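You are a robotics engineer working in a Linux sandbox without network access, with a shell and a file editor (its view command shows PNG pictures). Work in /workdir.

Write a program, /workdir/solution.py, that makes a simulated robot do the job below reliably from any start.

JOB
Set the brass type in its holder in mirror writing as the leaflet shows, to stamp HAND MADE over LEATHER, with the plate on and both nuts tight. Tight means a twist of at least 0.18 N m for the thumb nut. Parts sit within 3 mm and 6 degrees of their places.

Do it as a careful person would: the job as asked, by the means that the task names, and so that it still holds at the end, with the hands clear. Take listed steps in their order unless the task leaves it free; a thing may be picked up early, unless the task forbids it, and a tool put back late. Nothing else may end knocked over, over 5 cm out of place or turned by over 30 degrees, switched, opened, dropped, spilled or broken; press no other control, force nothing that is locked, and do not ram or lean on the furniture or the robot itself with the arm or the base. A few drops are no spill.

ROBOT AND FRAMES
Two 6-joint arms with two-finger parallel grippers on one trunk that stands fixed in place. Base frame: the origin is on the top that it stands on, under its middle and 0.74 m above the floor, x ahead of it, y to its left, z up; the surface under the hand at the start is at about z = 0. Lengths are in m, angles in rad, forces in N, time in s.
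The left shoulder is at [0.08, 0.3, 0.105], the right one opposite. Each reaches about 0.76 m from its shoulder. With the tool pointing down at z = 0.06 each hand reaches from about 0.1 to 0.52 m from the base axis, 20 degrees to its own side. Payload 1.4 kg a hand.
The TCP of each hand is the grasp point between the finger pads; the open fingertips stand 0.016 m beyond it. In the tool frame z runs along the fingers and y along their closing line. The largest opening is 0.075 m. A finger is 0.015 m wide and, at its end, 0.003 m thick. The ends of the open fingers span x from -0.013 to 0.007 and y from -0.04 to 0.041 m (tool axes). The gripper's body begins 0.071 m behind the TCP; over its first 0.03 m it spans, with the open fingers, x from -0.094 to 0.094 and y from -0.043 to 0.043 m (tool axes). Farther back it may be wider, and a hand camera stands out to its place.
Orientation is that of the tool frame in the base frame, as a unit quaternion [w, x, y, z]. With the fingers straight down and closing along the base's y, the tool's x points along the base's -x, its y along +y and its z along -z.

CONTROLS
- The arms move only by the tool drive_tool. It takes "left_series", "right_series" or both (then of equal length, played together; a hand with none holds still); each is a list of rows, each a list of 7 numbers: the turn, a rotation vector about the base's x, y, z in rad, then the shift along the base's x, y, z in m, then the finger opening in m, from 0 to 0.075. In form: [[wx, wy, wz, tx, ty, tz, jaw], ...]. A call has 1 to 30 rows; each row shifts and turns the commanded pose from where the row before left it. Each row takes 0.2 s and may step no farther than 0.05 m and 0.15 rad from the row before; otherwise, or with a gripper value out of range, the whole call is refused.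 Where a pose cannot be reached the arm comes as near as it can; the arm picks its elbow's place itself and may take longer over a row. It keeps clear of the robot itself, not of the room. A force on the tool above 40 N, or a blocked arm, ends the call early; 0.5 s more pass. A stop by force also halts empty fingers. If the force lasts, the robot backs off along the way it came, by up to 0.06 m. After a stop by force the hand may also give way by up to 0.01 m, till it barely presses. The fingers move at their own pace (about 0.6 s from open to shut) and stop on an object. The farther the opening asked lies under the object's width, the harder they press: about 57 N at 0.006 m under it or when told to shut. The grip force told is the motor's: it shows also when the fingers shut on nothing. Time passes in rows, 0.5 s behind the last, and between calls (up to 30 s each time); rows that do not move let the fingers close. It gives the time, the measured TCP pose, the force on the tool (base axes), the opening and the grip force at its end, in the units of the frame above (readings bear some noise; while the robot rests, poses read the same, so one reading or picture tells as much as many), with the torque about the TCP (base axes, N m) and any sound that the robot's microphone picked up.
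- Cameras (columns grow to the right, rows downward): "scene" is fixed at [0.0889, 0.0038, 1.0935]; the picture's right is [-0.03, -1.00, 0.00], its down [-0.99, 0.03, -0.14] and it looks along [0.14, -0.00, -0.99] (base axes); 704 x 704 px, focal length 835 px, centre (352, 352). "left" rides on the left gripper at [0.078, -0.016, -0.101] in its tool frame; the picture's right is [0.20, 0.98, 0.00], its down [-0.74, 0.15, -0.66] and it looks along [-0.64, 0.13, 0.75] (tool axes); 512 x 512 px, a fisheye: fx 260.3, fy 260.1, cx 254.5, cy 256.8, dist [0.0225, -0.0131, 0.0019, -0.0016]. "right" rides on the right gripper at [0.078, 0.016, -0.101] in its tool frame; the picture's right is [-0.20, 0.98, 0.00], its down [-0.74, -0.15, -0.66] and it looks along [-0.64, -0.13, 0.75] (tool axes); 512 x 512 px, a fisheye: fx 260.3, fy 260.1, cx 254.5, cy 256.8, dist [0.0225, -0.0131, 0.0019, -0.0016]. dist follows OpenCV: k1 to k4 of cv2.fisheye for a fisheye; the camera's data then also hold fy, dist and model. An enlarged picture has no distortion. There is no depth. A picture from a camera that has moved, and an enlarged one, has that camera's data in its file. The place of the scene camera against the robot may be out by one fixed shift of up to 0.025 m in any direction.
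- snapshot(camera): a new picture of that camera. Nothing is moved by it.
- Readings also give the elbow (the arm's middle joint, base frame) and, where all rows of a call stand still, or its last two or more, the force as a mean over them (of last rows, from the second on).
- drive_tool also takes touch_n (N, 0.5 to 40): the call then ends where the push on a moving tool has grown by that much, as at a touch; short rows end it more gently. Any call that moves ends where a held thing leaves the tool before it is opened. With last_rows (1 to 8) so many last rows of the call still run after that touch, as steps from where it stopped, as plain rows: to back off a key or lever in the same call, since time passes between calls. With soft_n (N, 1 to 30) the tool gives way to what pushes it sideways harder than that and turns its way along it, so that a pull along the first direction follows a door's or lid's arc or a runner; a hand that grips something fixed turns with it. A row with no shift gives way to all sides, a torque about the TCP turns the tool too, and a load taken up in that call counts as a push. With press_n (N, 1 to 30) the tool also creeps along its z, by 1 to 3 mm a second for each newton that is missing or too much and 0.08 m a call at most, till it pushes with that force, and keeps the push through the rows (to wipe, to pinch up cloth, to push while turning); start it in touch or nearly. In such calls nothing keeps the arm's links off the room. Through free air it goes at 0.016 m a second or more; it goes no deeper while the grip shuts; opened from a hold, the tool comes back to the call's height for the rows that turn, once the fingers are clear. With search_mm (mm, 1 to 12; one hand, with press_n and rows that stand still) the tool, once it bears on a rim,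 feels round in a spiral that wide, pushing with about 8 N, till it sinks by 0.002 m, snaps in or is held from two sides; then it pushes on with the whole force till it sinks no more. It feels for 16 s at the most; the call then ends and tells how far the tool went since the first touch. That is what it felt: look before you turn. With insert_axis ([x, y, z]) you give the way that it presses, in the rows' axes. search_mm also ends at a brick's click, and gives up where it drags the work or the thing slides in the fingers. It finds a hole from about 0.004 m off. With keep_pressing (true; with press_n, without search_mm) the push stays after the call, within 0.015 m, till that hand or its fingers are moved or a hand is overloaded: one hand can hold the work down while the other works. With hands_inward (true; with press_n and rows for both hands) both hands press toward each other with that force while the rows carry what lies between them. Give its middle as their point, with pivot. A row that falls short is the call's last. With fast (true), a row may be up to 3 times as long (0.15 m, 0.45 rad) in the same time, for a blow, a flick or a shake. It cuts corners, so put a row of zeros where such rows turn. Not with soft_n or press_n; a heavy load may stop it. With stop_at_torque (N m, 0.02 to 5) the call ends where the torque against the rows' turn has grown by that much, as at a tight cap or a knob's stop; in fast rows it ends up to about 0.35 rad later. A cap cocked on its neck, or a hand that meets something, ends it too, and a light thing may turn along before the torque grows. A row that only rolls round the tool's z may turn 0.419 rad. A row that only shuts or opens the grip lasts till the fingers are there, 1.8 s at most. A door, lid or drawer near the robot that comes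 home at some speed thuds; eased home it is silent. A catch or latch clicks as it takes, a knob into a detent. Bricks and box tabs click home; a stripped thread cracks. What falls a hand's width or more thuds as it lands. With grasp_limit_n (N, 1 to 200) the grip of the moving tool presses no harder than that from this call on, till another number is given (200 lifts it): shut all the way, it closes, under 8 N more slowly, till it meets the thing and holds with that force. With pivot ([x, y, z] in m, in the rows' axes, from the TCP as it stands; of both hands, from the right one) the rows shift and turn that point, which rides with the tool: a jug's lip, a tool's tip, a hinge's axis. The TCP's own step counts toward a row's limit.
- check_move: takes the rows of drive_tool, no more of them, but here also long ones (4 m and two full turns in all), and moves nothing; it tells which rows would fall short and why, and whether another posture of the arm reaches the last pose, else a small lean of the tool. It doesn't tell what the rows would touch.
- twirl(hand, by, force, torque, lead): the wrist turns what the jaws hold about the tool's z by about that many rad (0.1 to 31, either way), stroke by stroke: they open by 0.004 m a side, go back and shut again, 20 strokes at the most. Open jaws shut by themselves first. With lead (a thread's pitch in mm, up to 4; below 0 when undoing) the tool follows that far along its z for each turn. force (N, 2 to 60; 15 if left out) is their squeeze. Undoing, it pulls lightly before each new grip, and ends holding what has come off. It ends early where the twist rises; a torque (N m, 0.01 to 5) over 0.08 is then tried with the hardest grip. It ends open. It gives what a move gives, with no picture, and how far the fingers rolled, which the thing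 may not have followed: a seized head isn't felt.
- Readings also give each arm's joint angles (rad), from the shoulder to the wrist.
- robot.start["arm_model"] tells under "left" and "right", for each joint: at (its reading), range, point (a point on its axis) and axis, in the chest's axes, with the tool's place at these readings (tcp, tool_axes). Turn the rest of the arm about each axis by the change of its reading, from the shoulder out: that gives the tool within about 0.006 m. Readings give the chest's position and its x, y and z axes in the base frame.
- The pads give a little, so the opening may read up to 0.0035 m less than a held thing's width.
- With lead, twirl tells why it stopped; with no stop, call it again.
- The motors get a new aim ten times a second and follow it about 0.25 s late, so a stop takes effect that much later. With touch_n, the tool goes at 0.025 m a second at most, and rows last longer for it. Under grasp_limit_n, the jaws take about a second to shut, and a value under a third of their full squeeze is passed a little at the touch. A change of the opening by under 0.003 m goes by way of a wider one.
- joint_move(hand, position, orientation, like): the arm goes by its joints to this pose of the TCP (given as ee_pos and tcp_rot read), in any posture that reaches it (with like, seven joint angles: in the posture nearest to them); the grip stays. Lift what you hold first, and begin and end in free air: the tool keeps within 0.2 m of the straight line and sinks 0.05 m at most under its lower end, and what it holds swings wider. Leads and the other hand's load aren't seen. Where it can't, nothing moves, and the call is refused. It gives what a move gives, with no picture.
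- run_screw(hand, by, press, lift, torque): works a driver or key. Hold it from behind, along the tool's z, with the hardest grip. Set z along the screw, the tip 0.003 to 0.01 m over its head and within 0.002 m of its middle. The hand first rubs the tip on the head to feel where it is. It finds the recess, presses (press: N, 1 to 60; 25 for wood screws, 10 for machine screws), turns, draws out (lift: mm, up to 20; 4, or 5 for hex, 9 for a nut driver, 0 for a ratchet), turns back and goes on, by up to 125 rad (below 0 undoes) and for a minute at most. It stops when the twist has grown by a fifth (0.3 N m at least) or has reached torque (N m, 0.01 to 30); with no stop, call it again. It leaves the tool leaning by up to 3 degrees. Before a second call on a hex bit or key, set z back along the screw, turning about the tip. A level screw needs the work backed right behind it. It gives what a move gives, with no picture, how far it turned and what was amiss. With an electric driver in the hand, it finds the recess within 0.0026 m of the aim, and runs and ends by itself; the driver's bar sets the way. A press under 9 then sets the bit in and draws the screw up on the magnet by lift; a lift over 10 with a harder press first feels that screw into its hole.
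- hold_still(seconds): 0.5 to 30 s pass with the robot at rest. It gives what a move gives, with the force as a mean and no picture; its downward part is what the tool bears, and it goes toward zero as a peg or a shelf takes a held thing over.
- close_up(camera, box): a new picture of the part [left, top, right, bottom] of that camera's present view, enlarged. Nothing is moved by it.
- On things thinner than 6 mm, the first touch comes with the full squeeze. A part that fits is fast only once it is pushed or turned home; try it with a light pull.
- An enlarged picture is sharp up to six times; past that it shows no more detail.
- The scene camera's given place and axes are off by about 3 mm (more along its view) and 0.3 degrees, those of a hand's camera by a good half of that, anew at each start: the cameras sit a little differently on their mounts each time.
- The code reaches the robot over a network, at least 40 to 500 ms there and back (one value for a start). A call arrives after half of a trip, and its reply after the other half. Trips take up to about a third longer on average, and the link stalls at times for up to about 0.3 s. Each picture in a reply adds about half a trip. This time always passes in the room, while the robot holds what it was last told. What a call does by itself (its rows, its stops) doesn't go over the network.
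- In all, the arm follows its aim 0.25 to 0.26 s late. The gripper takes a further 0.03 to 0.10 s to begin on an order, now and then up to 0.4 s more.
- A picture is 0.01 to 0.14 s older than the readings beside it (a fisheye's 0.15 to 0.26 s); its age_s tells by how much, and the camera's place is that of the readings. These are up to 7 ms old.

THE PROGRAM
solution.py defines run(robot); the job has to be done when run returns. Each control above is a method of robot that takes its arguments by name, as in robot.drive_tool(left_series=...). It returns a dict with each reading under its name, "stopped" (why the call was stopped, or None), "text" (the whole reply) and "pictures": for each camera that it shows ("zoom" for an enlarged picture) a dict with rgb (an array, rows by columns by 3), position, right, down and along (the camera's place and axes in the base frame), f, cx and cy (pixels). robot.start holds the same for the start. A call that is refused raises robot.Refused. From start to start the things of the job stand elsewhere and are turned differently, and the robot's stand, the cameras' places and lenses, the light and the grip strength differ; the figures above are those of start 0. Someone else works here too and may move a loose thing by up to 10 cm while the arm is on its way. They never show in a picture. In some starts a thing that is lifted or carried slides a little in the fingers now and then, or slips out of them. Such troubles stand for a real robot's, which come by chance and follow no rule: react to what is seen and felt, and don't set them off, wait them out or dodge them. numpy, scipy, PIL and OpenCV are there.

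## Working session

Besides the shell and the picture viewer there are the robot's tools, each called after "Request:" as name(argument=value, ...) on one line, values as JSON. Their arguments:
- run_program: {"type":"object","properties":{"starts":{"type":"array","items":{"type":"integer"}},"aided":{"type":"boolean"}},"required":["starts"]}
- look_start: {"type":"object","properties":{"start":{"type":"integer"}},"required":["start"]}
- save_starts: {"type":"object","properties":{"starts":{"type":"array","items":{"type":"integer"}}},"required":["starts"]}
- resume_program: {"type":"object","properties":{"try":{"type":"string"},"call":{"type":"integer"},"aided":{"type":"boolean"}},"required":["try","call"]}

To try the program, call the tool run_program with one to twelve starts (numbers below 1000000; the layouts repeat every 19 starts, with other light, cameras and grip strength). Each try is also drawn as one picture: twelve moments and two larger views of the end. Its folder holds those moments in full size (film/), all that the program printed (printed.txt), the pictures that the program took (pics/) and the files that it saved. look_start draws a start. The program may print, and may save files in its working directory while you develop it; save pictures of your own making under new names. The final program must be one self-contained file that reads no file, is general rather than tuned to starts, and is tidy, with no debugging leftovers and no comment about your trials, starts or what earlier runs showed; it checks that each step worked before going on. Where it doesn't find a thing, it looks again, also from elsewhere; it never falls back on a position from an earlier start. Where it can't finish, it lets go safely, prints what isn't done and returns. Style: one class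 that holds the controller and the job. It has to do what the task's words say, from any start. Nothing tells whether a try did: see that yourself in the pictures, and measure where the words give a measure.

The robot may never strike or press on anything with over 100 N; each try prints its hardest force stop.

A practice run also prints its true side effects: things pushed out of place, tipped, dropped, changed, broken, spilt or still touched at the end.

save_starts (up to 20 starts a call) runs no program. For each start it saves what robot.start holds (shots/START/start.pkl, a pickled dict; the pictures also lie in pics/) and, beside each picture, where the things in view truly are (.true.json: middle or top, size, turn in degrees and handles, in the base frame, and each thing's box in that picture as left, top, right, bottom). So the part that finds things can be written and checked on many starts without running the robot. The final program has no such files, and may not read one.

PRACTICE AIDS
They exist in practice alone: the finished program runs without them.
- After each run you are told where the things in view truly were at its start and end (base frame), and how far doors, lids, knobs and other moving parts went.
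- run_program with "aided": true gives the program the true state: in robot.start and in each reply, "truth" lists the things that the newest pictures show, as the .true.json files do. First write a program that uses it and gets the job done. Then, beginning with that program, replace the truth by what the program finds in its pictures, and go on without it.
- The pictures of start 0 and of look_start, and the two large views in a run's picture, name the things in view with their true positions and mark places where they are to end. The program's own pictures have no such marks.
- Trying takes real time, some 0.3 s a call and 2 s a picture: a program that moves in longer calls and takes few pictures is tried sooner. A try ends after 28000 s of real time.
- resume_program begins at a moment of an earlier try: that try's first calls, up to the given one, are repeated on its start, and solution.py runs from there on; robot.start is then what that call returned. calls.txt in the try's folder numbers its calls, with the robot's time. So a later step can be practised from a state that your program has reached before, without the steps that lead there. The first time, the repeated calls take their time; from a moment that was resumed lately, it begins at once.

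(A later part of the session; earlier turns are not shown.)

```bash
cd /workdir; sed -n 1,260p src/h_look.py
```

```text
    # ------------------------------------------------------------ looking

    def picture(self, name, lens, points=None, rim=0):
        """A camera's whole view, or the part of it round the points, short of its rim, enlarged."""
        if points is None:
            return view_of(self.robot.snapshot(camera=name)["pictures"][name])
        uv = pixels(lens, points).clip(rim, lens.size - rim)
        half = max(np.ptp(uv, axis=0).max() / 2, lens.size[0] / 12 + 1)
        middle = ((uv.max(0) + uv.min(0)) / 2).clip(rim + half, lens.size - rim - half)
        corners = [int(b) for b in (*(middle - half), *(middle + half))]
        return view_of(self.robot.close_up(camera=name, box=corners)["pictures"]["zoom"])

    def look(self, arm, points=None):
        """A picture from the hand, with the fingers as all that blocks it."""
        view = self.picture(arm.name, changed(arm.lens, pose=true_camera(arm, arm.q)), points, rim=70)
        arm.q = joint_angles(arm.side, view.read @ inv(arm.mount))
        view.pose, view.tool = true_camera(arm, arm.q), true_tool(arm, arm.q)
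        view.blockers = finger_solids(view.tool, arm.held.width if arm.held else arm.width)
        return view

    def among(self, view, middle, half, without=None):
        """The view with whatever stands between the camera and the place round middle as blockers."""
        probes = middle + box_corners(*[np.linspace(-half, half, 5)] * 3)
        solids = placed(np.eye(4), self.solids(without), -0.0005)
        near = [s for s in solids if hidden(placed(np.eye(4), [s], half / 4), probes, view.pose[:3, 3]).any()]
        decoys = outlines_of([part for part in self.parts if part is not without], 0.002) + placed(self.leaflet, LEAFLET.solids)
        decoys += placed(self.holder, self.mounted(plate=False), 0.002) + placed(np.eye(4), view.blockers, 0.002)
        faces = [s for pocket in self.filled for s in placed(self.holder @ PIECE_SEATS[pocket], [LETTER_FIELD])]
        return changed(view, blockers=view.blockers + placed(np.eye(4), near, -0.001), decoys=decoys, faces=faces,
                       ground=[FLOOR] + solids + placed(self.slab, BARS))

    def dressed_holder(self):
        """The holder's edges, with those of what has been put on it."""
        lines = [apply(PIECE_SEATS[pocket], loop(o, PIECE_FACE)) for pocket in self.filled for o in OUTLINES[POCKETS[pocket]]]
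        lines += [apply(PLATE_SEAT, loop(o, z)) for o in PLATE_OUTLINES for z in (0, -PLATE_THICKNESS) if self.plate_on]
        solids = [s for pocket in self.filled for s in placed(PIECE_SEATS[pocket], PIECES[None].solids, 0.0012)]
        solids += placed(PLATE_SEAT, PLATE.solids) * self.plate_on
        solids += [s for stud in self.nuts_on for s in placed(NUT_SEATS[stud], [NUT_KIND.box], 0.002)]
        return with_edges(HOLDER, lines, 0.003, solids)

    def orient_holder(self, sightings):
        """Turns the empty holder's pose round if the gap shows in the other row."""
        votes = sum(way * refine([view], MIDDLE_POCKET, T @ half, spread(1e-4, 0.01), 0).share
                    for view, T in sightings for way, half in ((1, np.eye(4)), (-1, HALF_TURN)))
        note("holder votes %.2f of %d" % (votes, len(sightings)))
        if votes < 0 and not self.filled:
            self.holder = self.holder @ HALF_TURN

    def scene_views(self):
        """The scene camera's whole view and enlarged tiles of the table; the first time, finds the fixed things."""
        whole = self.picture("scene", None)
        whole.pose = self.scene_shift @ whole.read
        first = self.leaflet is None
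        if first:
            earlier = changed(view_of(self.robot.start["pictures"]["scene"]), pose=whole.pose)      # the arms hid other things
            fit = find_slab([whole, earlier])
            if fit.share < 0.5:
                raise Trouble("the slab is not found")
            self.slab = fit.pose
        tiles, half = [], np.array([0.15, 0.12])
        for middle in box_corners((-0.19, 0.09), np.linspace(-0.44, 0.44, 5), (0,))[:, :2] + self.slab[:2, 3]:
            corners = box_corners(*zip(middle - half - 0.015, middle + half + 0.015), (0, 0.03))
            if in_view(whole, pixels(whole, box_corners(*np.linspace(middle - half, middle + half, 5).T, (0,)))).any():
                tiles.append(changed(self.picture("scene", whole, corners), low=middle - half, high=middle + half))
        if first:
            slab = refine(tiles, SLAB, self.slab, spread(0.01, (0.2, 0.2, 2)), 0.002).pose
            self.scene_shift = shift(z=SLAB_TOP - slab[2, 3]) @ self.scene_shift
            self.slab = levelled(pose(slab[:3, :3], (*slab[:2, 3], SLAB_TOP)))
        for view in [whole, *tiles]:
            view.pose = self.scene_shift @ view.read
        if first:
            fit = find_leaflet([whole, changed(earlier, pose=whole.pose)], self.slab)
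            if fit.share < 0.4:
                raise Trouble("the leaflet is not found")
            self.leaflet = fit.pose
        for view in [whole, *tiles]:
            view.blockers = placed(self.leaflet, LEAFLET.solids, 0.002) + placed(self.slab, SLAB.solids, -0.002) \
                + self.stands()[:-1] + [s for arm in self.arms for s in arm_solids(arm)]
        return whole, tiles

    def find_holder(self, whole, tiles):
        """Looks for the holder in a whole view and its enlarged tiles; tells whether its place is known."""
        shape, fits = self.dressed_holder(), []
        if self.holder is not None and still_there(tiles, shape, self.holder):
            return True
        for fit in find_long_part(whole, tiles, shape, self.slab, 360 if self.filled else 180):
            T = bedded(whole, self.slab, fit.pose)
            fits.append(changed(refine(fit.views, shape, T, spread((0.01, 0.01, 0.003), (0.7, 0.7, 2)), 0.0015),
                                views=fit.views))
        fit = best_of(fits)
        note("holder", [round(f.share, 2) for f in fits])
        if fit.share < (0.7 if self.holder_sure else 0.52):
            return self.holder_sure
        before, self.holder = self.holder, bedded(whole, self.slab, fit.pose)
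        if before is not None and apart(before, self.holder) < 0.01 and before[:3, 0] @ self.holder[:3, 0] < -0.99:
            self.holder = self.holder @ HALF_TURN
        elif before is None or apart(before, self.holder) >= 0.01:
            self.orient_holder([(view, fit.pose) for view in fit.views])
        return True

    def overviews(self):
        """Each half of the slab as a hand's camera shows it from high up."""
        for arm in self.arms:
            self.calibrate(arm)
            for q in self.viewpoints(arm, apply(self.slab, (-0.12 * arm.side, 0, 0.08)), 0.06)[:1]:
                self.park(but=arm)
                self.travel(arm, q, WIDE_OPEN)
                view = self.look(arm)
                shot("overview", view, [(SLAB, self.slab)])
                yield changed(view, blockers=view.blockers + placed(self.leaflet, LEAFLET.solids, 0.006))

    def survey(self):
        """Looks the whole table over: with the scene camera, and with the hands' for what that does not show."""
        self.park()
        whole, tiles = self.scene_views()
        if not self.plate_on and not (self.plate and still_there(tiles, PLATE, self.plate.pose)):
            self.plate = find_plate(whole, tiles, self.slab, self.doubted, 0.8 if self.plate else 0.62) or self.plate
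        loose_plate = [self.plate] if self.plate and not self.plate_on else []
        on_top = outlines_of([plate for plate in loose_plate if plate.askew], 0.001)
        masked = [changed(view, blockers=view.blockers + on_top) for view in [whole, *tiles]]
        if not self.find_holder(masked[0], masked[1:]) and not any(self.find_holder(view, [view]) for view in self.overviews()):
            raise Trouble("the holder is not found")
        self.holder_sure = True
        for view in tiles:
            view.blockers += placed(self.holder, HOLDER.solids[:1] + self.mounted(), 0.001) + outlines_of(loose_plate, 0.001)
        self.take_stock(tiles)
        for arm in self.arms:
            self.calibrate(arm)
        for view in self.overviews() if self.plate is None else ():
            if plate := find_plate(view, [view], self.slab, self.doubted, 0.62):
                self.plate = plate
                break
        self.proofread()
        self.sweep(tiles)

    def take_stock(self, views):
        """Lists the loose parts anew: those that these views show, and the known ones that they cannot rule out."""
        found = [part for part in small_parts(views, self.slab) if not near_any(part.pose, self.doubted)]
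        before, self.parts = self.parts, []
        self.admit(part for part in before
                   if part.askew or part.seen_close and any(apart(part.pose, other.pose) < 0.012 for other in found))
        self.admit(found)
        self.admit(part for part in before if self.lacking(part.kind) > 0
                   and (part.seen_close or not any(shows(view, part.pose[None, :3, 3])[0] for view in views)))
        stock = [*SPARES, *(letter for pocket, letter in POCKETS.items() if pocket not in self.filled)]
        letters = [part.letter for part in self.parts]
        for part in self.parts:
            if not part.seen_close and letters.count(part.letter) > stock.count(part.letter):
                part.letter = None
        note("survey", [k.name for k in self.missing()], [(p.letter or p.kind.name, p.pose[:3, 3].round(3).tolist()) for p in self.parts])

    def admit(self, parts):
        """Adds to the loose parts those that are new, and for which there is room where they seem to lie."""
        for part in parts:
            if all(apart(part.pose, other.pose) > 0.014 for other in self.parts) \
                    and (part.askew or distance(self.solids() + placed(self.slab, BARS), part.pose[:3, 3]) > 0.002):
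                self.parts.append(part)

    def lacking(self, kind):
        """How many parts of this kind are not accounted for."""
        loose = len(POCKETS) + len(SPARES) - len(self.filled) if kind is PIECE_KIND else len(STUDS) - len(self.nuts_on)
        return loose - sum(part.kind is kind for part in self.parts)

    def missing(self):
        return [kind for kind in (PIECE_KIND, NUT_KIND) if self.lacking(kind) > 0]

    def forget(self, part):
        self.parts = [other for other in self.parts if other is not part]

    def lose(self, part, near):
        """Strikes a part off the known ones, to be looked for near that place first."""
        if part is self.plate:
            self.plate, self.type_checked = None, False
        else:
            self.forget(part)
            self.lost.append(near)

    def viewpoints(self, arm, point, margin):
        """Joint readings at which the hand's camera looks down on the point, the steepest first."""
        room, found = self.obstacles(arm), []
        angles = np.arange(8) * np.pi / 4 + min(1.0, 5 * self.unrest) * self.random.random()
        for lean, heading, roll in itertools.product((0.15, 0.45, 0.75), angles, angles):
            R = rz(heading) @ ry(lean) @ DOWN @ rz(roll)
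            q = readings_for(arm, pose(R, point + R @ (0.035, 0, -0.14)))
            if leeway(q) > 0.15 and elbow_room(arm, q) > 0.02 and self.clearance(arm, q, WIDE_OPEN, room) > margin:
                eye = true_camera(arm, q)[:3, 3]
                if (steep := unit(eye - point)[2]) > 0.6 and not hidden(self.solids(), point[None] + 0.02 * UP, eye)[0]:
                    found.append((steep, q))
        return [q for _, q in sorted(found, key=lambda f: -f[0])]

    def landmarks(self):
        """The things whose places are known well enough to calibrate an arm by, each with the points on it to look at."""
        if self.holder is None:
            marks = [Record(shape=SLAB, pose=self.slab, cov=spread(0.001, 0.15), spots=(-0.25, 0.25))]
        else:
            tilt = 0.1 if self.holder[2, 2] > 0.9999 else 0.5
            marks = [Record(shape=self.dressed_holder(), pose=self.holder, spots=(0, -0.08, 0.08),
                            cov=spread((0.001, 0.001, 0.0005), (tilt, tilt, 0.2)))]
        if self.plate and not self.plate.askew:
            marks.append(Record(shape=PLATE, pose=self.plate.pose, cov=spread((0.0015, 0.0015, 0.0007), 0.25), spots=(0, -0.08, 0.08)))
        return marks

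    def calibrate(self, arm):
        """Finds how far the arm truly is from its readings, unless that has been done with the holder as a landmark."""
        if arm.calibrated:
            return
        marks = self.landmarks()
        places = [apply(mark.pose, (x, 0, 0)) for mark in marks for x in mark.spots]
        options = [q for place in places for q in self.viewpoints(arm, place, 0.045)]
        views, sightings, agree = [], [], []

        def sighted(view, *doubt):
            found = []
            for k, mark in enumerate(marks):
                view.pose = true_camera(arm, view.q)
                fit = find_near(view, mark.shape, mark.pose, *doubt)
                note("cal", arm.name, k, "share %.2f" % fit.share, getattr(fit, "count", 0), (twist_of(inv(mark.pose) @ fit.pose) * MMDEG).round(1) if fit.share else "")
                if fit.share > 0.65 and fit.count > min(150, len(mark.shape.points) / 3):
                    found.append((view.q, k, changed(fit, pose=inv(view.pose) @ fit.pose, view=view)))
            return found

        self.park(but=arm)
        while options and len(views) < 12 and len({id(q) for (q, _, _), good in zip(sightings, agree) if good}) < 6:
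            self.travel(arm, max(options, key=lambda q: min(np.linalg.norm((q - view.q) * (2, 2, 2, 1, 1, 0.7))
                                                            for view in views)) if views else options[0], WIDE_OPEN)
            views.append(changed(self.look(arm), q=arm.q))
            views[-1].blockers += placed(self.leaflet, LEAFLET.solids) + self.stands()[:-1]
            shot("cal", views[-1], [])
            sightings += sighted(views[-1], *((0.018, 3.5, 200) if sum(agree) < 6 else (0.008, 2, 80)))
            agree = solve_arm(arm, marks, sightings)
        sightings = [sighting for view in views for sighting in sighted(view, 0.003, 0.7, 10)]
        agree = solve_arm(arm, marks, sightings)
        note("calibrated", np.array(agree, int), (arm.error * 1000).round(0))
        if len({id(q) for (q, _, _), good in zip(sightings, agree) if good}) < 4:
            arm.error, arm.from_world = np.zeros_like(arm.error), np.eye(4)
            raise Trouble(f"the {arm.name} arm is not calibrated")
        if self.holder is not None:
            self.orient_holder([(fit.view, fit.view.pose @ fit.pose) for _, k, fit in sightings if k == 0])
            arm.calibrated = True

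    def chances(self, views, cells, covered_cells):
        """How likely a missing part is at each cell: most where one was lost, and where these views show nothing."""
        free = (distance(self.stands() + placed(self.leaflet, LEAFLET.solids), cells) > 0.005) & (cells[:, 0] > 0.0)
        unseen = np.where(np.any([shows(view, cells) for view in views], axis=0) | covered_cells, 0.01, 1.0)
        usual = np.exp(-np.maximum(beyond(self.slab, SLAB_HALF, cells) - 0.05, 0) / 0.03)
        likely = usual * unseen if self.likely is None else np.maximum(self.likely, 0.01 * usual * np.sqrt(unseen))
        while self.lost:
            away = np.linalg.norm((cells - self.lost.pop())[:, :2], axis=1)
            likely += 5 * np.exp(-away / 0.04) + unseen * np.exp(-away / 0.12)
        return likely * free

    def sweep(self, views):
        """Looks with the hands' cameras, at the likeliest places first, till nothing is missing."""
        cells = apply(self.slab, box_corners(np.arange(-0.5, 0.51, 0.025), np.arange(-0.3, 0.23, 0.025), (0,)))
        cells[:, 2] = floor_under(self.slab, cells) + 0.008
        under = distance(self.solids(), cells) < 0.003
        cells[under, 2] = 0.04
        self.likely = self.chances(views, cells, under)
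        near = np.linalg.norm(cells[:, None, :2] - cells[:, :2], axis=2)
```

```bash
cd /workdir; sed -n 261,510p src/h_look.py
```

```text
        for _ in range(24):
            self.likely *= bool(self.missing())
            worth = (near < 0.06) @ self.likely
            if not self.missing() or worth.max() < 1.5 and self.wanted():
                break
            current = next((arm.side for arm in self.arms if not arm.parked), 0)
            k = np.argmax(worth * np.where(cells[:, 1] * current < -0.08, 0.4, 1))
            self.likely *= np.interp(near[k], (0.03, 0.06, 0.08), (0.1, 0.4, 1))
            if view := self.look_round(cells[k], 0.09):
                self.refit_holder(view, cells[k])
                self.add_parts(view, small_parts([self.among(view, cells[k], 0.1)], self.slab))
                for kind in self.missing():
                    self.add_strays(view, kind)
                self.likely[shows(self.among(view, cells[k], 0.1), cells)] *= 0.03

    def go_and_face(self, point, slant):
        """Brings a hand's camera over the point, by slant (0 to 1) less steeply than it can be; gives the arm, or None."""
        for arm in sorted(self.arms, key=lambda arm: 0.12 * arm.parked - arm.side * point[1]):
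            if options := self.viewpoints(arm, point, 0.025):
                self.park(but=arm)
                self.travel(arm, options[int(slant * len(options))], WIDE_OPEN)
                return arm
        return None

    def look_round(self, middle, half, slant=0.0):
        """A hand's view of the square of the table round the middle, or None."""
        if arm := self.go_and_face(middle, slant + min(self.unrest, 0.6) * self.random.random()):
            view = self.look(arm, middle + at_height(ring(1.06 * half), 0.01))
            return changed(view, middle=middle, low=middle[:2] - half, high=middle[:2] + half)
        return None

    def add_parts(self, view, parts):
        """Admits the parts that a hand's view shows; tells whether any was new."""
        known = len(self.parts)
        self.admit(changed(part, seen_close=True) for part in parts)
        note("sweep", view.middle.round(3), [(p.letter or p.kind.name, p.askew, p.pose[:3, 3].round(3).tolist()) for p in self.parts[known:]])
        shot("sweep", view, [(p.kind.shape, p.pose) for p in self.parts[known:]])
        return len(self.parts) > known

    def add_strays(self, view, kind):
        """Adds the parts of this kind that a hand's view shows askew, or on top of something."""
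        for _ in range(3):
            strays = [part for part in stray_parts(self.among(view, view.middle, 0.1), kind)
                      if self.lacking(kind) > 0 or not near_any(part.pose, self.doubted)]
            if not self.add_parts(view, strays) or self.lacking(kind) <= 0:
                break

    def refit_holder(self, view, place):
        """Measures the holder anew, if it is near the place and shows well."""
        if beyond(self.holder, HOLDER_HALF, place) < 0.05:
            fit = find_near(view, self.dressed_holder(), self.holder, 0.003, 0.7, 20)
            self.holder = fit.pose if fit.share > 0.6 and fit.count > 100 else self.holder

    def refit_small(self, arm, part):
        """A close view of a piece or a nut, and the part's fit in it: at rest, unless it shows better askew."""
        middle = part.pose[:3, 3]
        view = self.look(arm, middle + box_corners(*[(-1, 1)] * 3) * (0.034 if part.askew else 0.024))
        if part.askew:
            self.refit_holder(view, middle)
        view = self.among(view, middle, 0.03, part)
        fit = part_at(view, part.kind, middle, self.slab, 0.016, FROM_HAND)
        if part.askew or fit.score < 0.68:
            eye = part.seen_from if part.askew else view.pose[:3, 3]
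            tipped = part_askew(view, part.kind, eye, middle, 0.008 if part.askew else 0.012)
            if tipped.worth:
                fit = max(fit, part_at(view, part.kind, tipped.pose[:3, 3], self.slab, 0.004, FROM_HAND), key=lambda fit: fit.score)
            room = fit.score > 0 and distance(view.ground, fit.pose[:3, 3]) > 0.002
            note("tipped %.2f %.0f" % (tipped.score, tipped.worth), "rest %.2f %.0f" % (fit.score, room and worth_of(view, part.kind, fit)))
            part.askew, part.seen_from = not room or tipped.worth > 1.15 * max(0.0, worth_of(view, part.kind, fit)), eye
            fit = tipped if part.askew else fit
        return view, fit

    def relocate(self, arm, part):
        """Finds a loose part anew from close by."""
        kind, before, middle = part.kind, part.pose, part.pose[:3, 3]
        if kind is PLATE_KIND:
            fit = find_near(view := self.look(arm), PLATE, before, *((0.012, 4, 160) if part.askew else (0.006, 1.5, 40)))
            fit.score, fit.letter = fit.share, None
            part.askew = not (fit.share and on_bars(fit.pose, self.slab))
        else:
            view, fit = self.refit_small(arm, part)
        note("relocate", part.letter, getattr(fit, "letter", 0), "score %.2f" % fit.score, (twist_of(inv(before) @ fit.pose) * MMDEG).round(1) if fit.score > 0 else "", "ASKEW" * bool(part.askew))
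        shot("rel", view, [(PIECES[fit.letter] if kind is PIECE_KIND else kind.shape, fit.pose)] if fit.score > 0 else [])
        if fit.score < kind.least_score:
            self.lose(part, middle)
            self.doubted.append(middle)
            raise Trouble(f"a {kind.name} is not where it was")
        part.pose, part.seen_close = same_way_up(before, fit.pose) if kind is NUT_KIND else fit.pose, True
        if part.letter and not fit.letter and angle(before[:3, 2], fit.pose[:3, 2]) < 0.5:
            part.pose = fit.pose @ (HALF_TURN if before[:3, 1] @ fit.pose[:3, 1] < 0 else np.eye(4))
        else:
            part.letter = fit.letter
        if kind is not PLATE_KIND and not part.askew:
            lowest = apply(part.pose, kind.corners)[:, 2].min()
            above = lowest - min((0.0, SLAB_TOP), key=lambda floor: abs(lowest - floor))
            part.pose = pose(part.pose[:3, :3], along_ray(view, part.pose[:3, 3], part.pose[2, 3] - above))
            note("above %.1f" % (above * 1000), "moved", ((part.pose - before)[:3, 3] * 1000).round(1))

    def look_closer(self, parts):
        """Measures one of the parts from close by, for want of a way to take any of them."""
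        for part in parts:
            if not part.seen_close and (arm := self.go_and_face(part.pose[:3, 3], 0.1 + 0.5 * self.random.random())):
                return self.relocate(arm, part)
        for part in parts:
            self.lose(part, part.pose[:3, 3])
            self.doubted += [] if part.seen_close or part.letter else [part.pose[:3, 3]]
        raise Trouble("no part that is needed is found within reach")

    def fit_held(self, arm, view):
        """Measures how the part sits in the fingers, unless it still shows where it was measured."""
        held, kind = arm.held, arm.held.part.kind
        shape, upright, pad = shape_of(held.part), pose(DOWN), shift(*DOWN @ PAD)
        near, T = in_frame(view, upright @ inv(view.tool)), upright @ held.pose
        if held.share:
            fit = refine([near], shape, T, spread(0.00008, 0.2), 0)
            note("same %.2f of %.2f" % (fit.share, held.share), (twist_of(inv(T) @ fit.pose) * MMDEG).round(2))
            if fit.share > held.share - 0.13:
                return
        cell, doubt = max(0.0004, pixel_size(near, T[:3, 3])), sighted_spread(near, T, 0.003, 0.0002, 0.3)
        fit = best_of(refine([near], shape, B, doubt, 0.0008, T) for _, B in [(0, T), *search(near, shape, [T], 0.004, cell, 1)])
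        note("held near %.2f" % fit.share)
        if fit.share < 0.82:
            poses = [shift(z=dz) @ pad @ pose(ry(a)) @ inv(pad) @ T for dz in (0, -0.003, 0.003, -0.007)
                     for a in np.radians(np.arange(-45, 46, 3 if kind is PLATE_KIND else 5))]
            slid = [refine([near], shape, B, upright_spread(B, (0.003, 0.002, 0.003), (1, 4, 1)), 0.0012)
                    for _, B in search(near, shape, poses, 0.012, cell, 8)]
            fit = max([fit, *slid], key=lambda other: (other.share - 0.06 * (other is not fit)) * other.count ** 0.25)
        note("held share %.2f n %d" % (fit.share, fit.count), (twist_of(inv(held.pose) @ inv(upright) @ fit.pose) * MMDEG).round(2), "y %.2f" % (1000 * fit.pose[1, 3]))
        if fit.share < 0.5:
            shot("heldbad", view, [(shape, view.tool @ held.pose)])
            raise Trouble(f"the {kind.name} is not seen in the fingers")
        held.pose, held.share = inv(upright) @ fit.pose, fit.share

    def inspect(self, arm):
        """Measures the held part in a picture of its own, and gives that."""
        part, T = arm.held.part, true_tool(arm, arm.q) @ arm.held.pose
        view = self.look(arm, None if part.kind is PLATE_KIND else T[:3, 3] + box_corners(*[(-0.02, 0.02)] * 3))
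        self.fit_held(arm, view)
        shot("held", view, [(shape_of(part), view.tool @ arm.held.pose)])
        return view

    @staticmethod
    def read_held(arm, view):
        """Reads the held piece's letter, if its face shows."""
        part, T = arm.held.part, view.tool @ arm.held.pose
        if part.kind is PIECE_KIND and T[:3, 2] @ unit(view.pose[:3, 3] - T[:3, 3]) > 0.35:
            likeness, letter, turned = (guesses := read_letter(view, T))[0]
            note("held letter", part.letter, letter, "%.2f" % likeness)
            if legible(guesses) and abs(turned[:3, 0] @ T[:3, 0]) > 0.9:
                kept = letter in SAME_HALF_TURNED
                part.letter, arm.held.pose = letter, arm.held.pose if kept else inv(view.tool) @ turned

    def fit_holder(self, view):
        fit = find_near(view, self.dressed_holder(), self.holder, 0.003, 0.7, 8)
        note("holder share %.2f" % fit.share, getattr(fit, "count", 0), (twist_of(inv(self.holder) @ fit.pose) * MMDEG).round(2) if fit.share else "")
        self.holder_sure = fit.share >= 0.5
        if not self.holder_sure:
            shot("holderbad", view, [(self.dressed_holder(), self.holder)])
            raise Trouble("the holder is not where it was")
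        self.holder = fit.pose

    def sight(self, arm, seat):
        """Measures the held part and the holder in one picture; gives the part's pose over its seat."""
        held, part = arm.held, arm.held.part
        middle = (true_tool(arm, arm.q) @ held.pose)[:3, 3]
        points = np.r_[middle + box_corners(*[(-0.016, 0.016)] * 3),
                       apply(self.holder, seat[:3, 3] * (1, 1, 0) + at_height(ring(0.08 if part.kind is NUT_KIND else 0.042), 0))]
        view = self.look(arm, None if part.kind is PLATE_KIND else points)
        self.fit_held(arm, view if part.kind is PLATE_KIND else self.among(view, middle, 0.02, part))
        T = view.tool @ held.pose
        self.fit_holder(changed(view, blockers=view.blockers + placed(T, part.kind.shape.solids, 0.0007)))
        shot("sight", view, [(shape_of(part), T), (self.dressed_holder(), self.holder)])
        return inv(self.holder @ seat) @ view.tool @ held.fix @ held.pose

    def is_home(self, view, pocket):
        """Whether the right piece is home in the pocket, as far as the view tells against what is believed."""
        T, letter, believed = self.holder @ PIECE_SEATS[pocket], POCKETS[pocket], pocket in self.filled
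        on_top = outlines_of([part for part in self.parts if apart(part.pose, T) > 0.006], 0)
        face = apply(T, box_corners(*[np.linspace(-0.006, 0.006, 4)] * 2, (PIECE_FACE,)))
        if hidden(on_top, face, view.pose[:3, 3]).mean() > 0.2:
            return believed
        others = [s for other in self.filled - {pocket} for s in placed(PIECE_SEATS[other], PIECES[None].solids)]
        among = changed(view, blockers=view.blockers + on_top + placed(self.holder, others + HOLDER.solids))
        fit = refine([among], PIECES[letter], T, spread((0.002, 0.002, 0.0001), 1), 0.001)
        off, guesses = twist_of(inv(T) @ fit.pose), read_letter(view, fit.pose)
        likeness = max(value for value, same, B in guesses if same == letter and B[:3, 0] @ T[:3, 0] > 0.9)
        in_place = fit.share > 0.55 and abs(off[:3]).max() < 0.0028 and np.linalg.norm(off[3:]) < 0.08
        note(*(["seated", letter, believed, "share %.2f" % fit.share, (off * MMDEG).round(2), "%.2f" % likeness, guesses[0][1], "%.2f" % guesses[0][0]] if believed or fit.share > 0.4 else ["empty", letter]))
        if believed:
            return in_place and not (legible(guesses) and guesses[0][0] > likeness + 0.06)
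        return in_place and fit.share > 0.7 and legible(guesses) and guesses[0][0] < likeness + 0.02

    def check_pockets(self, view, pockets):
        """Notes which of these pockets have their piece home in them; tells whether all that had still have."""
        before = set(self.filled)
        for pocket in pockets:
            seat = self.holder @ PIECE_SEATS[pocket]
            if self.is_home(view, pocket):
                self.filled.add(pocket)
                self.parts = [part for part in self.parts if apart(part.pose, seat) > 0.008]
            elif pocket in self.filled:
                shot("seatedbad", view, [(PIECES[POCKETS[pocket]], seat)])
                self.filled.remove(pocket)
                self.lost.append(seat[:3, 3])
        shot("seated", view, [(self.dressed_holder(), self.holder)])
        return self.filled >= before

    def proofread(self):
        """Looks the holder over, a third at a time, if its type may have been upset and the plate is out of the way."""
        if self.type_checked or self.plate is None or self.plate.askew:
            return
        for x in (-0.057, 0, 0.057):
            if view := self.look_round(apply(self.holder, (x, 0, 0.005)), 0.055, slant=0.2):
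                self.fit_holder(view)
                if len(self.filled) < len(POCKETS):
                    self.add_strays(view, PIECE_KIND)
                if not self.check_pockets(view, [pocket for pocket in POCKETS if abs(pocket[0] - x) < 0.02]):
                    self.add_strays(view, PIECE_KIND)
        self.type_checked = True

    def check_plate(self, arm):
        """Makes sure with the hand's camera that the plate lies flat on the holder."""
        view = self.look(arm)
        self.fit_holder(changed(view, blockers=view.blockers + placed(self.holder @ PLATE_SEAT, PLATE.solids, 0.001)))
        view.blockers += placed(self.holder, self.mounted() + HOLDER.solids)
        fit = find_near(view, PLATE, self.holder @ PLATE_SEAT, 0.002, 0.7, 10)
        corners = apply(inv(self.holder @ PLATE_SEAT) @ fit.pose, PLATE_KIND.corners) if fit.share > 0.5 else np.inf
        note("plate share %.2f" % fit.share, fit.share and (twist_of(inv(self.holder @ PLATE_SEAT) @ fit.pose) * MMDEG).round(2))
        shot("plate", view, [(PLATE, fit.pose)] if fit.share else [])
        if abs(corners - PLATE_KIND.corners).max() > 0.005:
            raise Trouble("the plate is not flat on the holder")
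        self.plate_on = True

    def nut_height(self, arm, stud):
        """How high the nut on this stud stands over the plate."""
        view = self.look(arm, apply(self.holder, at_height(ring(0.06, centre=stud), 0.005)))
        self.fit_holder(view)
        seat = self.holder @ NUT_SEATS[stud]
        fit = best_of(refine([view], NUT, seat @ shift(z=z), spread((0.0007, 0.0007, 0.002), 1), 0.001)
                      for z in np.arange(0, 0.009, 0.0015))
        note("nut share %.2f" % fit.share, (twist_of(inv(seat) @ fit.pose) * MMDEG).round(2))
        shot("nut", view, [(NUT, fit.pose), (self.dressed_holder(), self.holder)])
        if fit.share < 0.5:
            del self.nuts_on[stud]
            self.lost.append(seat[:3, 3])
            raise Trouble("a nut is not on its stud")
        return (inv(seat) @ fit.pose)[2, 3]
```

```bash
cd /workdir; cat src/i_plan.py
```

```text
    # ------------------------------------------------------------ planning

    def seats(self, part):
        """The free seats on the holder that the part may take, as (place, pose)."""
        if part.kind is PLATE_KIND:
            return [(None, PLATE_SEAT), (None, PLATE_SEAT @ HALF_TURN)]
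        if part.kind is NUT_KIND:
            return [(stud, seat @ pose(R)) for stud, seat in NUT_SEATS.items() if stud not in self.nuts_on
                    for R in headings(np.eye(3), 360, 30)]
        turns = [np.eye(4)] + [HALF_TURN] * (part.letter in SAME_HALF_TURNED)
        free = [pocket for pocket, letter in POCKETS.items() if pocket not in self.filled and part.letter in (letter, None)]
        return [(pocket, PIECE_SEATS[pocket] @ T) for pocket in free[:3] for T in turns]

    def stages(self, part):
        """The ways of putting the part down: the plate on its bars, others at the freest spot of each zone of the table."""
        kind = part.kind
        if kind is PLATE_KIND:
            poses = [self.slab @ PLATE_ON_BARS @ T for T in (np.eye(4), HALF_TURN)]
            return [Record(pose=T, rest=0, floor=T[2, 3] - PLATE_THICKNESS, cost=0.0) for T in poses]
        local = box_corners(np.arange(-0.32, 0.321, 0.01), np.arange(-0.23, 0.1, 0.01), (0,))
        cells = apply(self.slab, local)
        cells[:, 2] = floor_under(self.slab, cells)
        things = [s for s in self.solids(part) if distance([s], apply(self.slab, (0, 0, -0.006))) > 0]
        room = stacked(things + placed(self.slab, BARS))
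        free = np.minimum(gaps(room, cells + 0.011 * UP), abs(beyond(self.slab, SLAB_HALF, cells)) + 0.012)
        worth = np.minimum(free, 0.06) - 0.05 * np.linalg.norm(cells - self.holder[:3, 3], axis=1)
        worth += self.unrest * 0.02 * self.random.random(len(cells))
        zones = (local[:, 0] + 0.325) // 0.13 * 2 + (local[:, 1] > -SLAB_HALF[1])
        best = [np.argmax(np.where(zones == zone, worth, -1)) for zone in np.unique(zones)]
        radius = np.linalg.norm(kind.corners[:, :2], axis=1).max()
        return [Record(pose=resting(kind.corners, R, cells[k], cells[k, 2]), rest=rest, floor=cells[k, 2],
                       cost=0.5 * np.linalg.norm(cells[k] - part.pose[:3, 3]) + 0.01 / min(free[k], 0.06))
                for k in best if free[k] > radius + 0.02
                for rest, base in enumerate(kind.rests[:3]) for R in headings(base, 360, 30)]

    def strain(self, arm, T, opening, room):
        """How near to its limits and to obstacles the arm comes on its way down to T; infinite if too near."""
        low = readings_for(arm, T)
        if leeway(low) < 0.07 or leeway(high := readings_for(arm, shift(z=HOVER) @ T)) < 0.07:
            return np.inf
        own, gap = min(elbow_room(arm, low), elbow_room(arm, high)), np.inf
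        if own < -0.016 or any(name == arm.name and own < least + 0.004 and np.linalg.norm(q - low) < 0.6
                               for name, q, least in self.barred):
            return np.inf
        for q in (low, 0.7 * low + 0.3 * high, high):
            if (gap := min(gap, self.clearance(arm, q, opening, room))) < 0.0005:
                return np.inf
        failed = sum(math.exp(-8 * ((q - high) ** 2).sum()) for other, q in self.shunned if other == arm.name)
        return 0.04 / min(leeway(low), leeway(high)) + 0.0006 / gap + 40 * max(0.0, 0.035 - own) \
            + 2.5 * failed + self.unrest * self.random.random()

    def shuts_freely(self, arm, T, grip, room):
        """Whether the fingers can shut at the pose T without catching anything but the part."""
        q = readings_for(arm, T)
        return all(self.clearance(arm, q, opening, room) > 0 for opening in np.linspace(grip.width - 0.009, grip.opening, 4)[:-1])

    @staticmethod
    def detour(arm, T):
        """The cost of getting to the tool pose T from where the arm is."""
        return 0.4 * arm.parked + 0.06 * abs(readings_for(arm, T) - arm.q).sum()

    def best_target(self, task, arm, grip, moves):
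        """The cheapest place for a part in this grip: its seat, or a stage from which fewer moves seat it."""
        best, kind = Record(cost=np.inf), task.part.kind
        if moves == 1:
            for place, seat in self.seats(task.part):
                R = seat[:3, :3] @ grip.pose[:3, :3]
                if abs(R[2, 1]) < 0.2 and kind.leans[0] < math.atan2(-R[2, 0], -R[2, 2]) < kind.leans[1]:
                    T = self.holder @ shift(z=max(kind.release, 0.003) + 2 * task.slack) @ seat @ grip.pose
                    cost = max(self.strain(arm, T, grip.width + more, task.room) for more in (-0.002, 0.008))
                    best = Record(cost=cost, place=place, seat=seat, tool=T) if cost < best.cost else best
            return best
        for stage in task.stages:
            known = task.costs.get(key := (id(stage), moves - 1), moves - 2)
            if stage.rest and moves == 2 or 1 + stage.cost + known >= best.cost:
                continue
            for T in settings_down(kind, stage, grip.pose):
                cost = 1 + stage.cost + 2 * angle(T[:3, 2], stage.pose[:3, 2]) ** 2
                if cost + known < best.cost:
                    cost += self.strain(arm, T @ grip.pose, grip.width + GAP, task.room)
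                if cost + known < best.cost:
                    if key not in task.costs:
                        task.costs[key] = known = self.best_grip(task, stage.pose, kind.grips[stage.rest], moves - 1).cost
                    if cost + known < best.cost:
                        best = Record(cost=cost + known, stage=stage, pose=T, seat=None, tool=T @ grip.pose)
        return best

    def best_grip(self, task, T, grips, moves, to_beat=None):
        """The cheapest grip on the part at the pose T from which that many moves seat it.

        With a plan to beat this is the first move, and the way from where the arms are counts too.
        """
        best = to_beat or Record(cost=np.inf)
        for grip, arm in itertools.product(sorted(grips, key=lambda grip: grip.cost), self.arms):
            key, cost = (id(grip.plain), arm.name, moves), grip.cost
            if cost + task.costs.get(key, moves - 1) >= best.cost:
                continue
            cost += self.strain(arm, T @ grip.approach, grip.opening, task.room)
            cost += self.detour(arm, T @ grip.approach) if to_beat else 0
            if cost + moves - 1 < best.cost and (not to_beat or self.shuts_freely(arm, T @ grip.approach, grip, task.room)):
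                if key not in task.costs:
                    task.costs[key] = self.best_target(task, arm, grip.plain, moves).cost
                if cost + task.costs[key] < best.cost:
                    best = Record(cost=cost + task.costs[key], part=task.part, arm=arm, grip=grip, moves=moves)
        return best

    def task_for(self, part, moves, slack=0.0):
        """What planning needs to know about one part; slack is how far the fingers may brush what is there."""
        return Record(part=part, room=self.obstacles(without=part) + np.float32((0, 0, 0, slack)), slack=slack,
                      costs={}, stages=self.stages(part) if moves > 1 else [])

    def plan_moves(self, parts, slack):
        """The part that is the easiest to seat, with the arm and the grip for its first move; or None."""
        best = Record(cost=np.inf)
        parts = sorted(parts, key=lambda part: min(apart(part.pose, true_tool(arm, arm.q)) + arm.parked for arm in self.arms))
        for cramped, moves in itertools.product((False, True), (1, 2, 3, 4)):
            for part in (part for part in parts if moves > 1 or not part.askew):
                grips = grips_on(part.kind, part.pose[:3, :3])
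                grips = cramped_grips(grips, part.pose[2, :3]) if cramped else grips
                before, best = best, self.best_grip(self.task_for(part, moves, slack), part.pose, grips, moves, best)
                if moves > 1 and best is not before:
                    break
            if best.cost < 2.5 + (1.5 + 2 * self.unrest) * moves:
                break
        return best if best.cost < np.inf else None

    def plan_grab(self, parts, slack):
        """The easiest way of just getting hold of one of the parts, so as to set it down in the open; or None."""
        best = Record(cost=np.inf)
        for leans in ((0.0,), (0.3, -0.3, 0.55, -0.55)):
            for part in parts:
                room = self.task_for(part, 1, slack).room
                for grip, arm in itertools.product(grabs_on(part, leans), self.arms):
                    if grip.cost < best.cost:
                        T = part.pose @ grip.pose
                        cost = grip.cost + self.strain(arm, T, grip.opening, room)
                        if cost < best.cost and (cost := cost + self.detour(arm, T)) < best.cost \
                                and self.shuts_freely(arm, T, grip, room):
                            best = Record(cost=cost, part=part, arm=arm, grip=grip, moves=0)
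            if best.cost < np.inf:
                return best
        return None

    def plan(self, parts, slack=0.0):
        """What to take next, and how: first what lies askew, last what cannot be seated from where it lies; or None."""
        small = [part for part in parts if part.kind is not PLATE_KIND]
        plates = [part for part in parts if part.kind is PLATE_KIND]
        for planner, among, more in ((self.plan_grab, [part for part in small if part.askew], 0.001),
                                     (self.plan_moves, [part for part in small if not part.askew] + plates, 0.0),
                                     (self.plan_moves, plates, 0.003),
                                     (self.plan_grab, [part for part in small if part.seen_close], 0.002)):
            for _ in range(10):
                if (plan := planner(among, slack + more)) is None:
                    break
                if self.allowed(plan.arm, plan.part.pose @ plan.grip.approach, plan.grip.opening):
                    return plan
        return None

    def open_place_for(self, arm):
        """Where a part can be let go of just as it was taken up, but for its heading; or None."""
        held, best = arm.held, Record(cost=np.inf)
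        task, taken = self.task_for(held.part, 2), held.taken_at @ held.pose
        for stage in task.stages:
            T = resting(held.part.kind.corners, stage.pose[:3, :3] @ taken[:3, :3], stage.pose[:3, 3], stage.floor)
            T = shift(z=max(0.002, stage.floor + 0.011 - apply(T @ inv(held.pose), PAD)[2])) @ T
            if not stage.rest and stage.cost < best.cost:
                cost = stage.cost + self.strain(arm, T @ inv(held.pose), arm.width + 2 * GAP, task.room)
                best = Record(cost=cost, stage=stage, pose=T, seat=None, tool=T @ inv(held.pose)) if cost < best.cost else best
        return best if best.cost < np.inf else None

    def nearest_target(self, arm, first):
        """The place for the held part from which the fewest moves, but at least that many, seat it; or None."""
        grip = Record(pose=inv(arm.held.pose), width=arm.held.width)
        for moves, slack in itertools.product(range(first, 5), (0, 0.0015)):
            best = self.best_target(self.task_for(arm.held.part, moves, slack), arm, grip, moves)
            if best.cost < np.inf:
                return best
        return None

    def target_for(self, arm):
        """Where the held part goes next. An unread piece, or a plate that has been dropped, is first put down."""
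        held, part = arm.held, arm.held.part
        first = 2 if part.askew or part.kind is PIECE_KIND and part.letter is None else 1
        for _ in range(10):
            target = self.open_place_for(arm) if held.blind else self.nearest_target(arm, first)
            if target is None and not held.blind and part.kind is not PLATE_KIND:
                target = self.open_place_for(arm)
            if target is None:
                break
            if self.allowed(arm, target.tool, arm.width + GAP):
                return target
        raise Trouble(f"there is no place for a {part.kind.name} as it is held")

    def stroke_round(self, stud):
        """The arm that can turn farthest round a stud, and its tool's poses on the holder for one such stroke."""
        room, strokes = self.obstacles(), []
        for arm, (pitch, worth) in itertools.product(self.arms, ((0.0, 1.0), (-0.25, 0.5), (0.25, 0.5))):
            poses = [NUT_SEATS[stud] @ pose(rz(-a)) @ nut_grip(pitch) for a in np.arange(0, 4 * np.pi, STROKE_STEP)]
            for free, run in itertools.groupby(poses, lambda T: self.strain(arm, self.holder @ T, NUT_OPENING, room) < np.inf
                                               and elbow_room(arm, readings_for(arm, self.holder @ T)) > 0.012):
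                if free and len(stroke := list(run)[1:-1]) > 3:
                    strokes.append((len(stroke) * worth * (1.3 - 0.3 * arm.parked), arm, stroke))
        note("strokes", [(round(w), a.name, len(s), tool_note(s[0])[:9]) for w, a, s in strokes])
        if not strokes:
            raise Trouble("a nut is out of reach")
        return max(strokes, key=lambda s: s[0])[1:]
```

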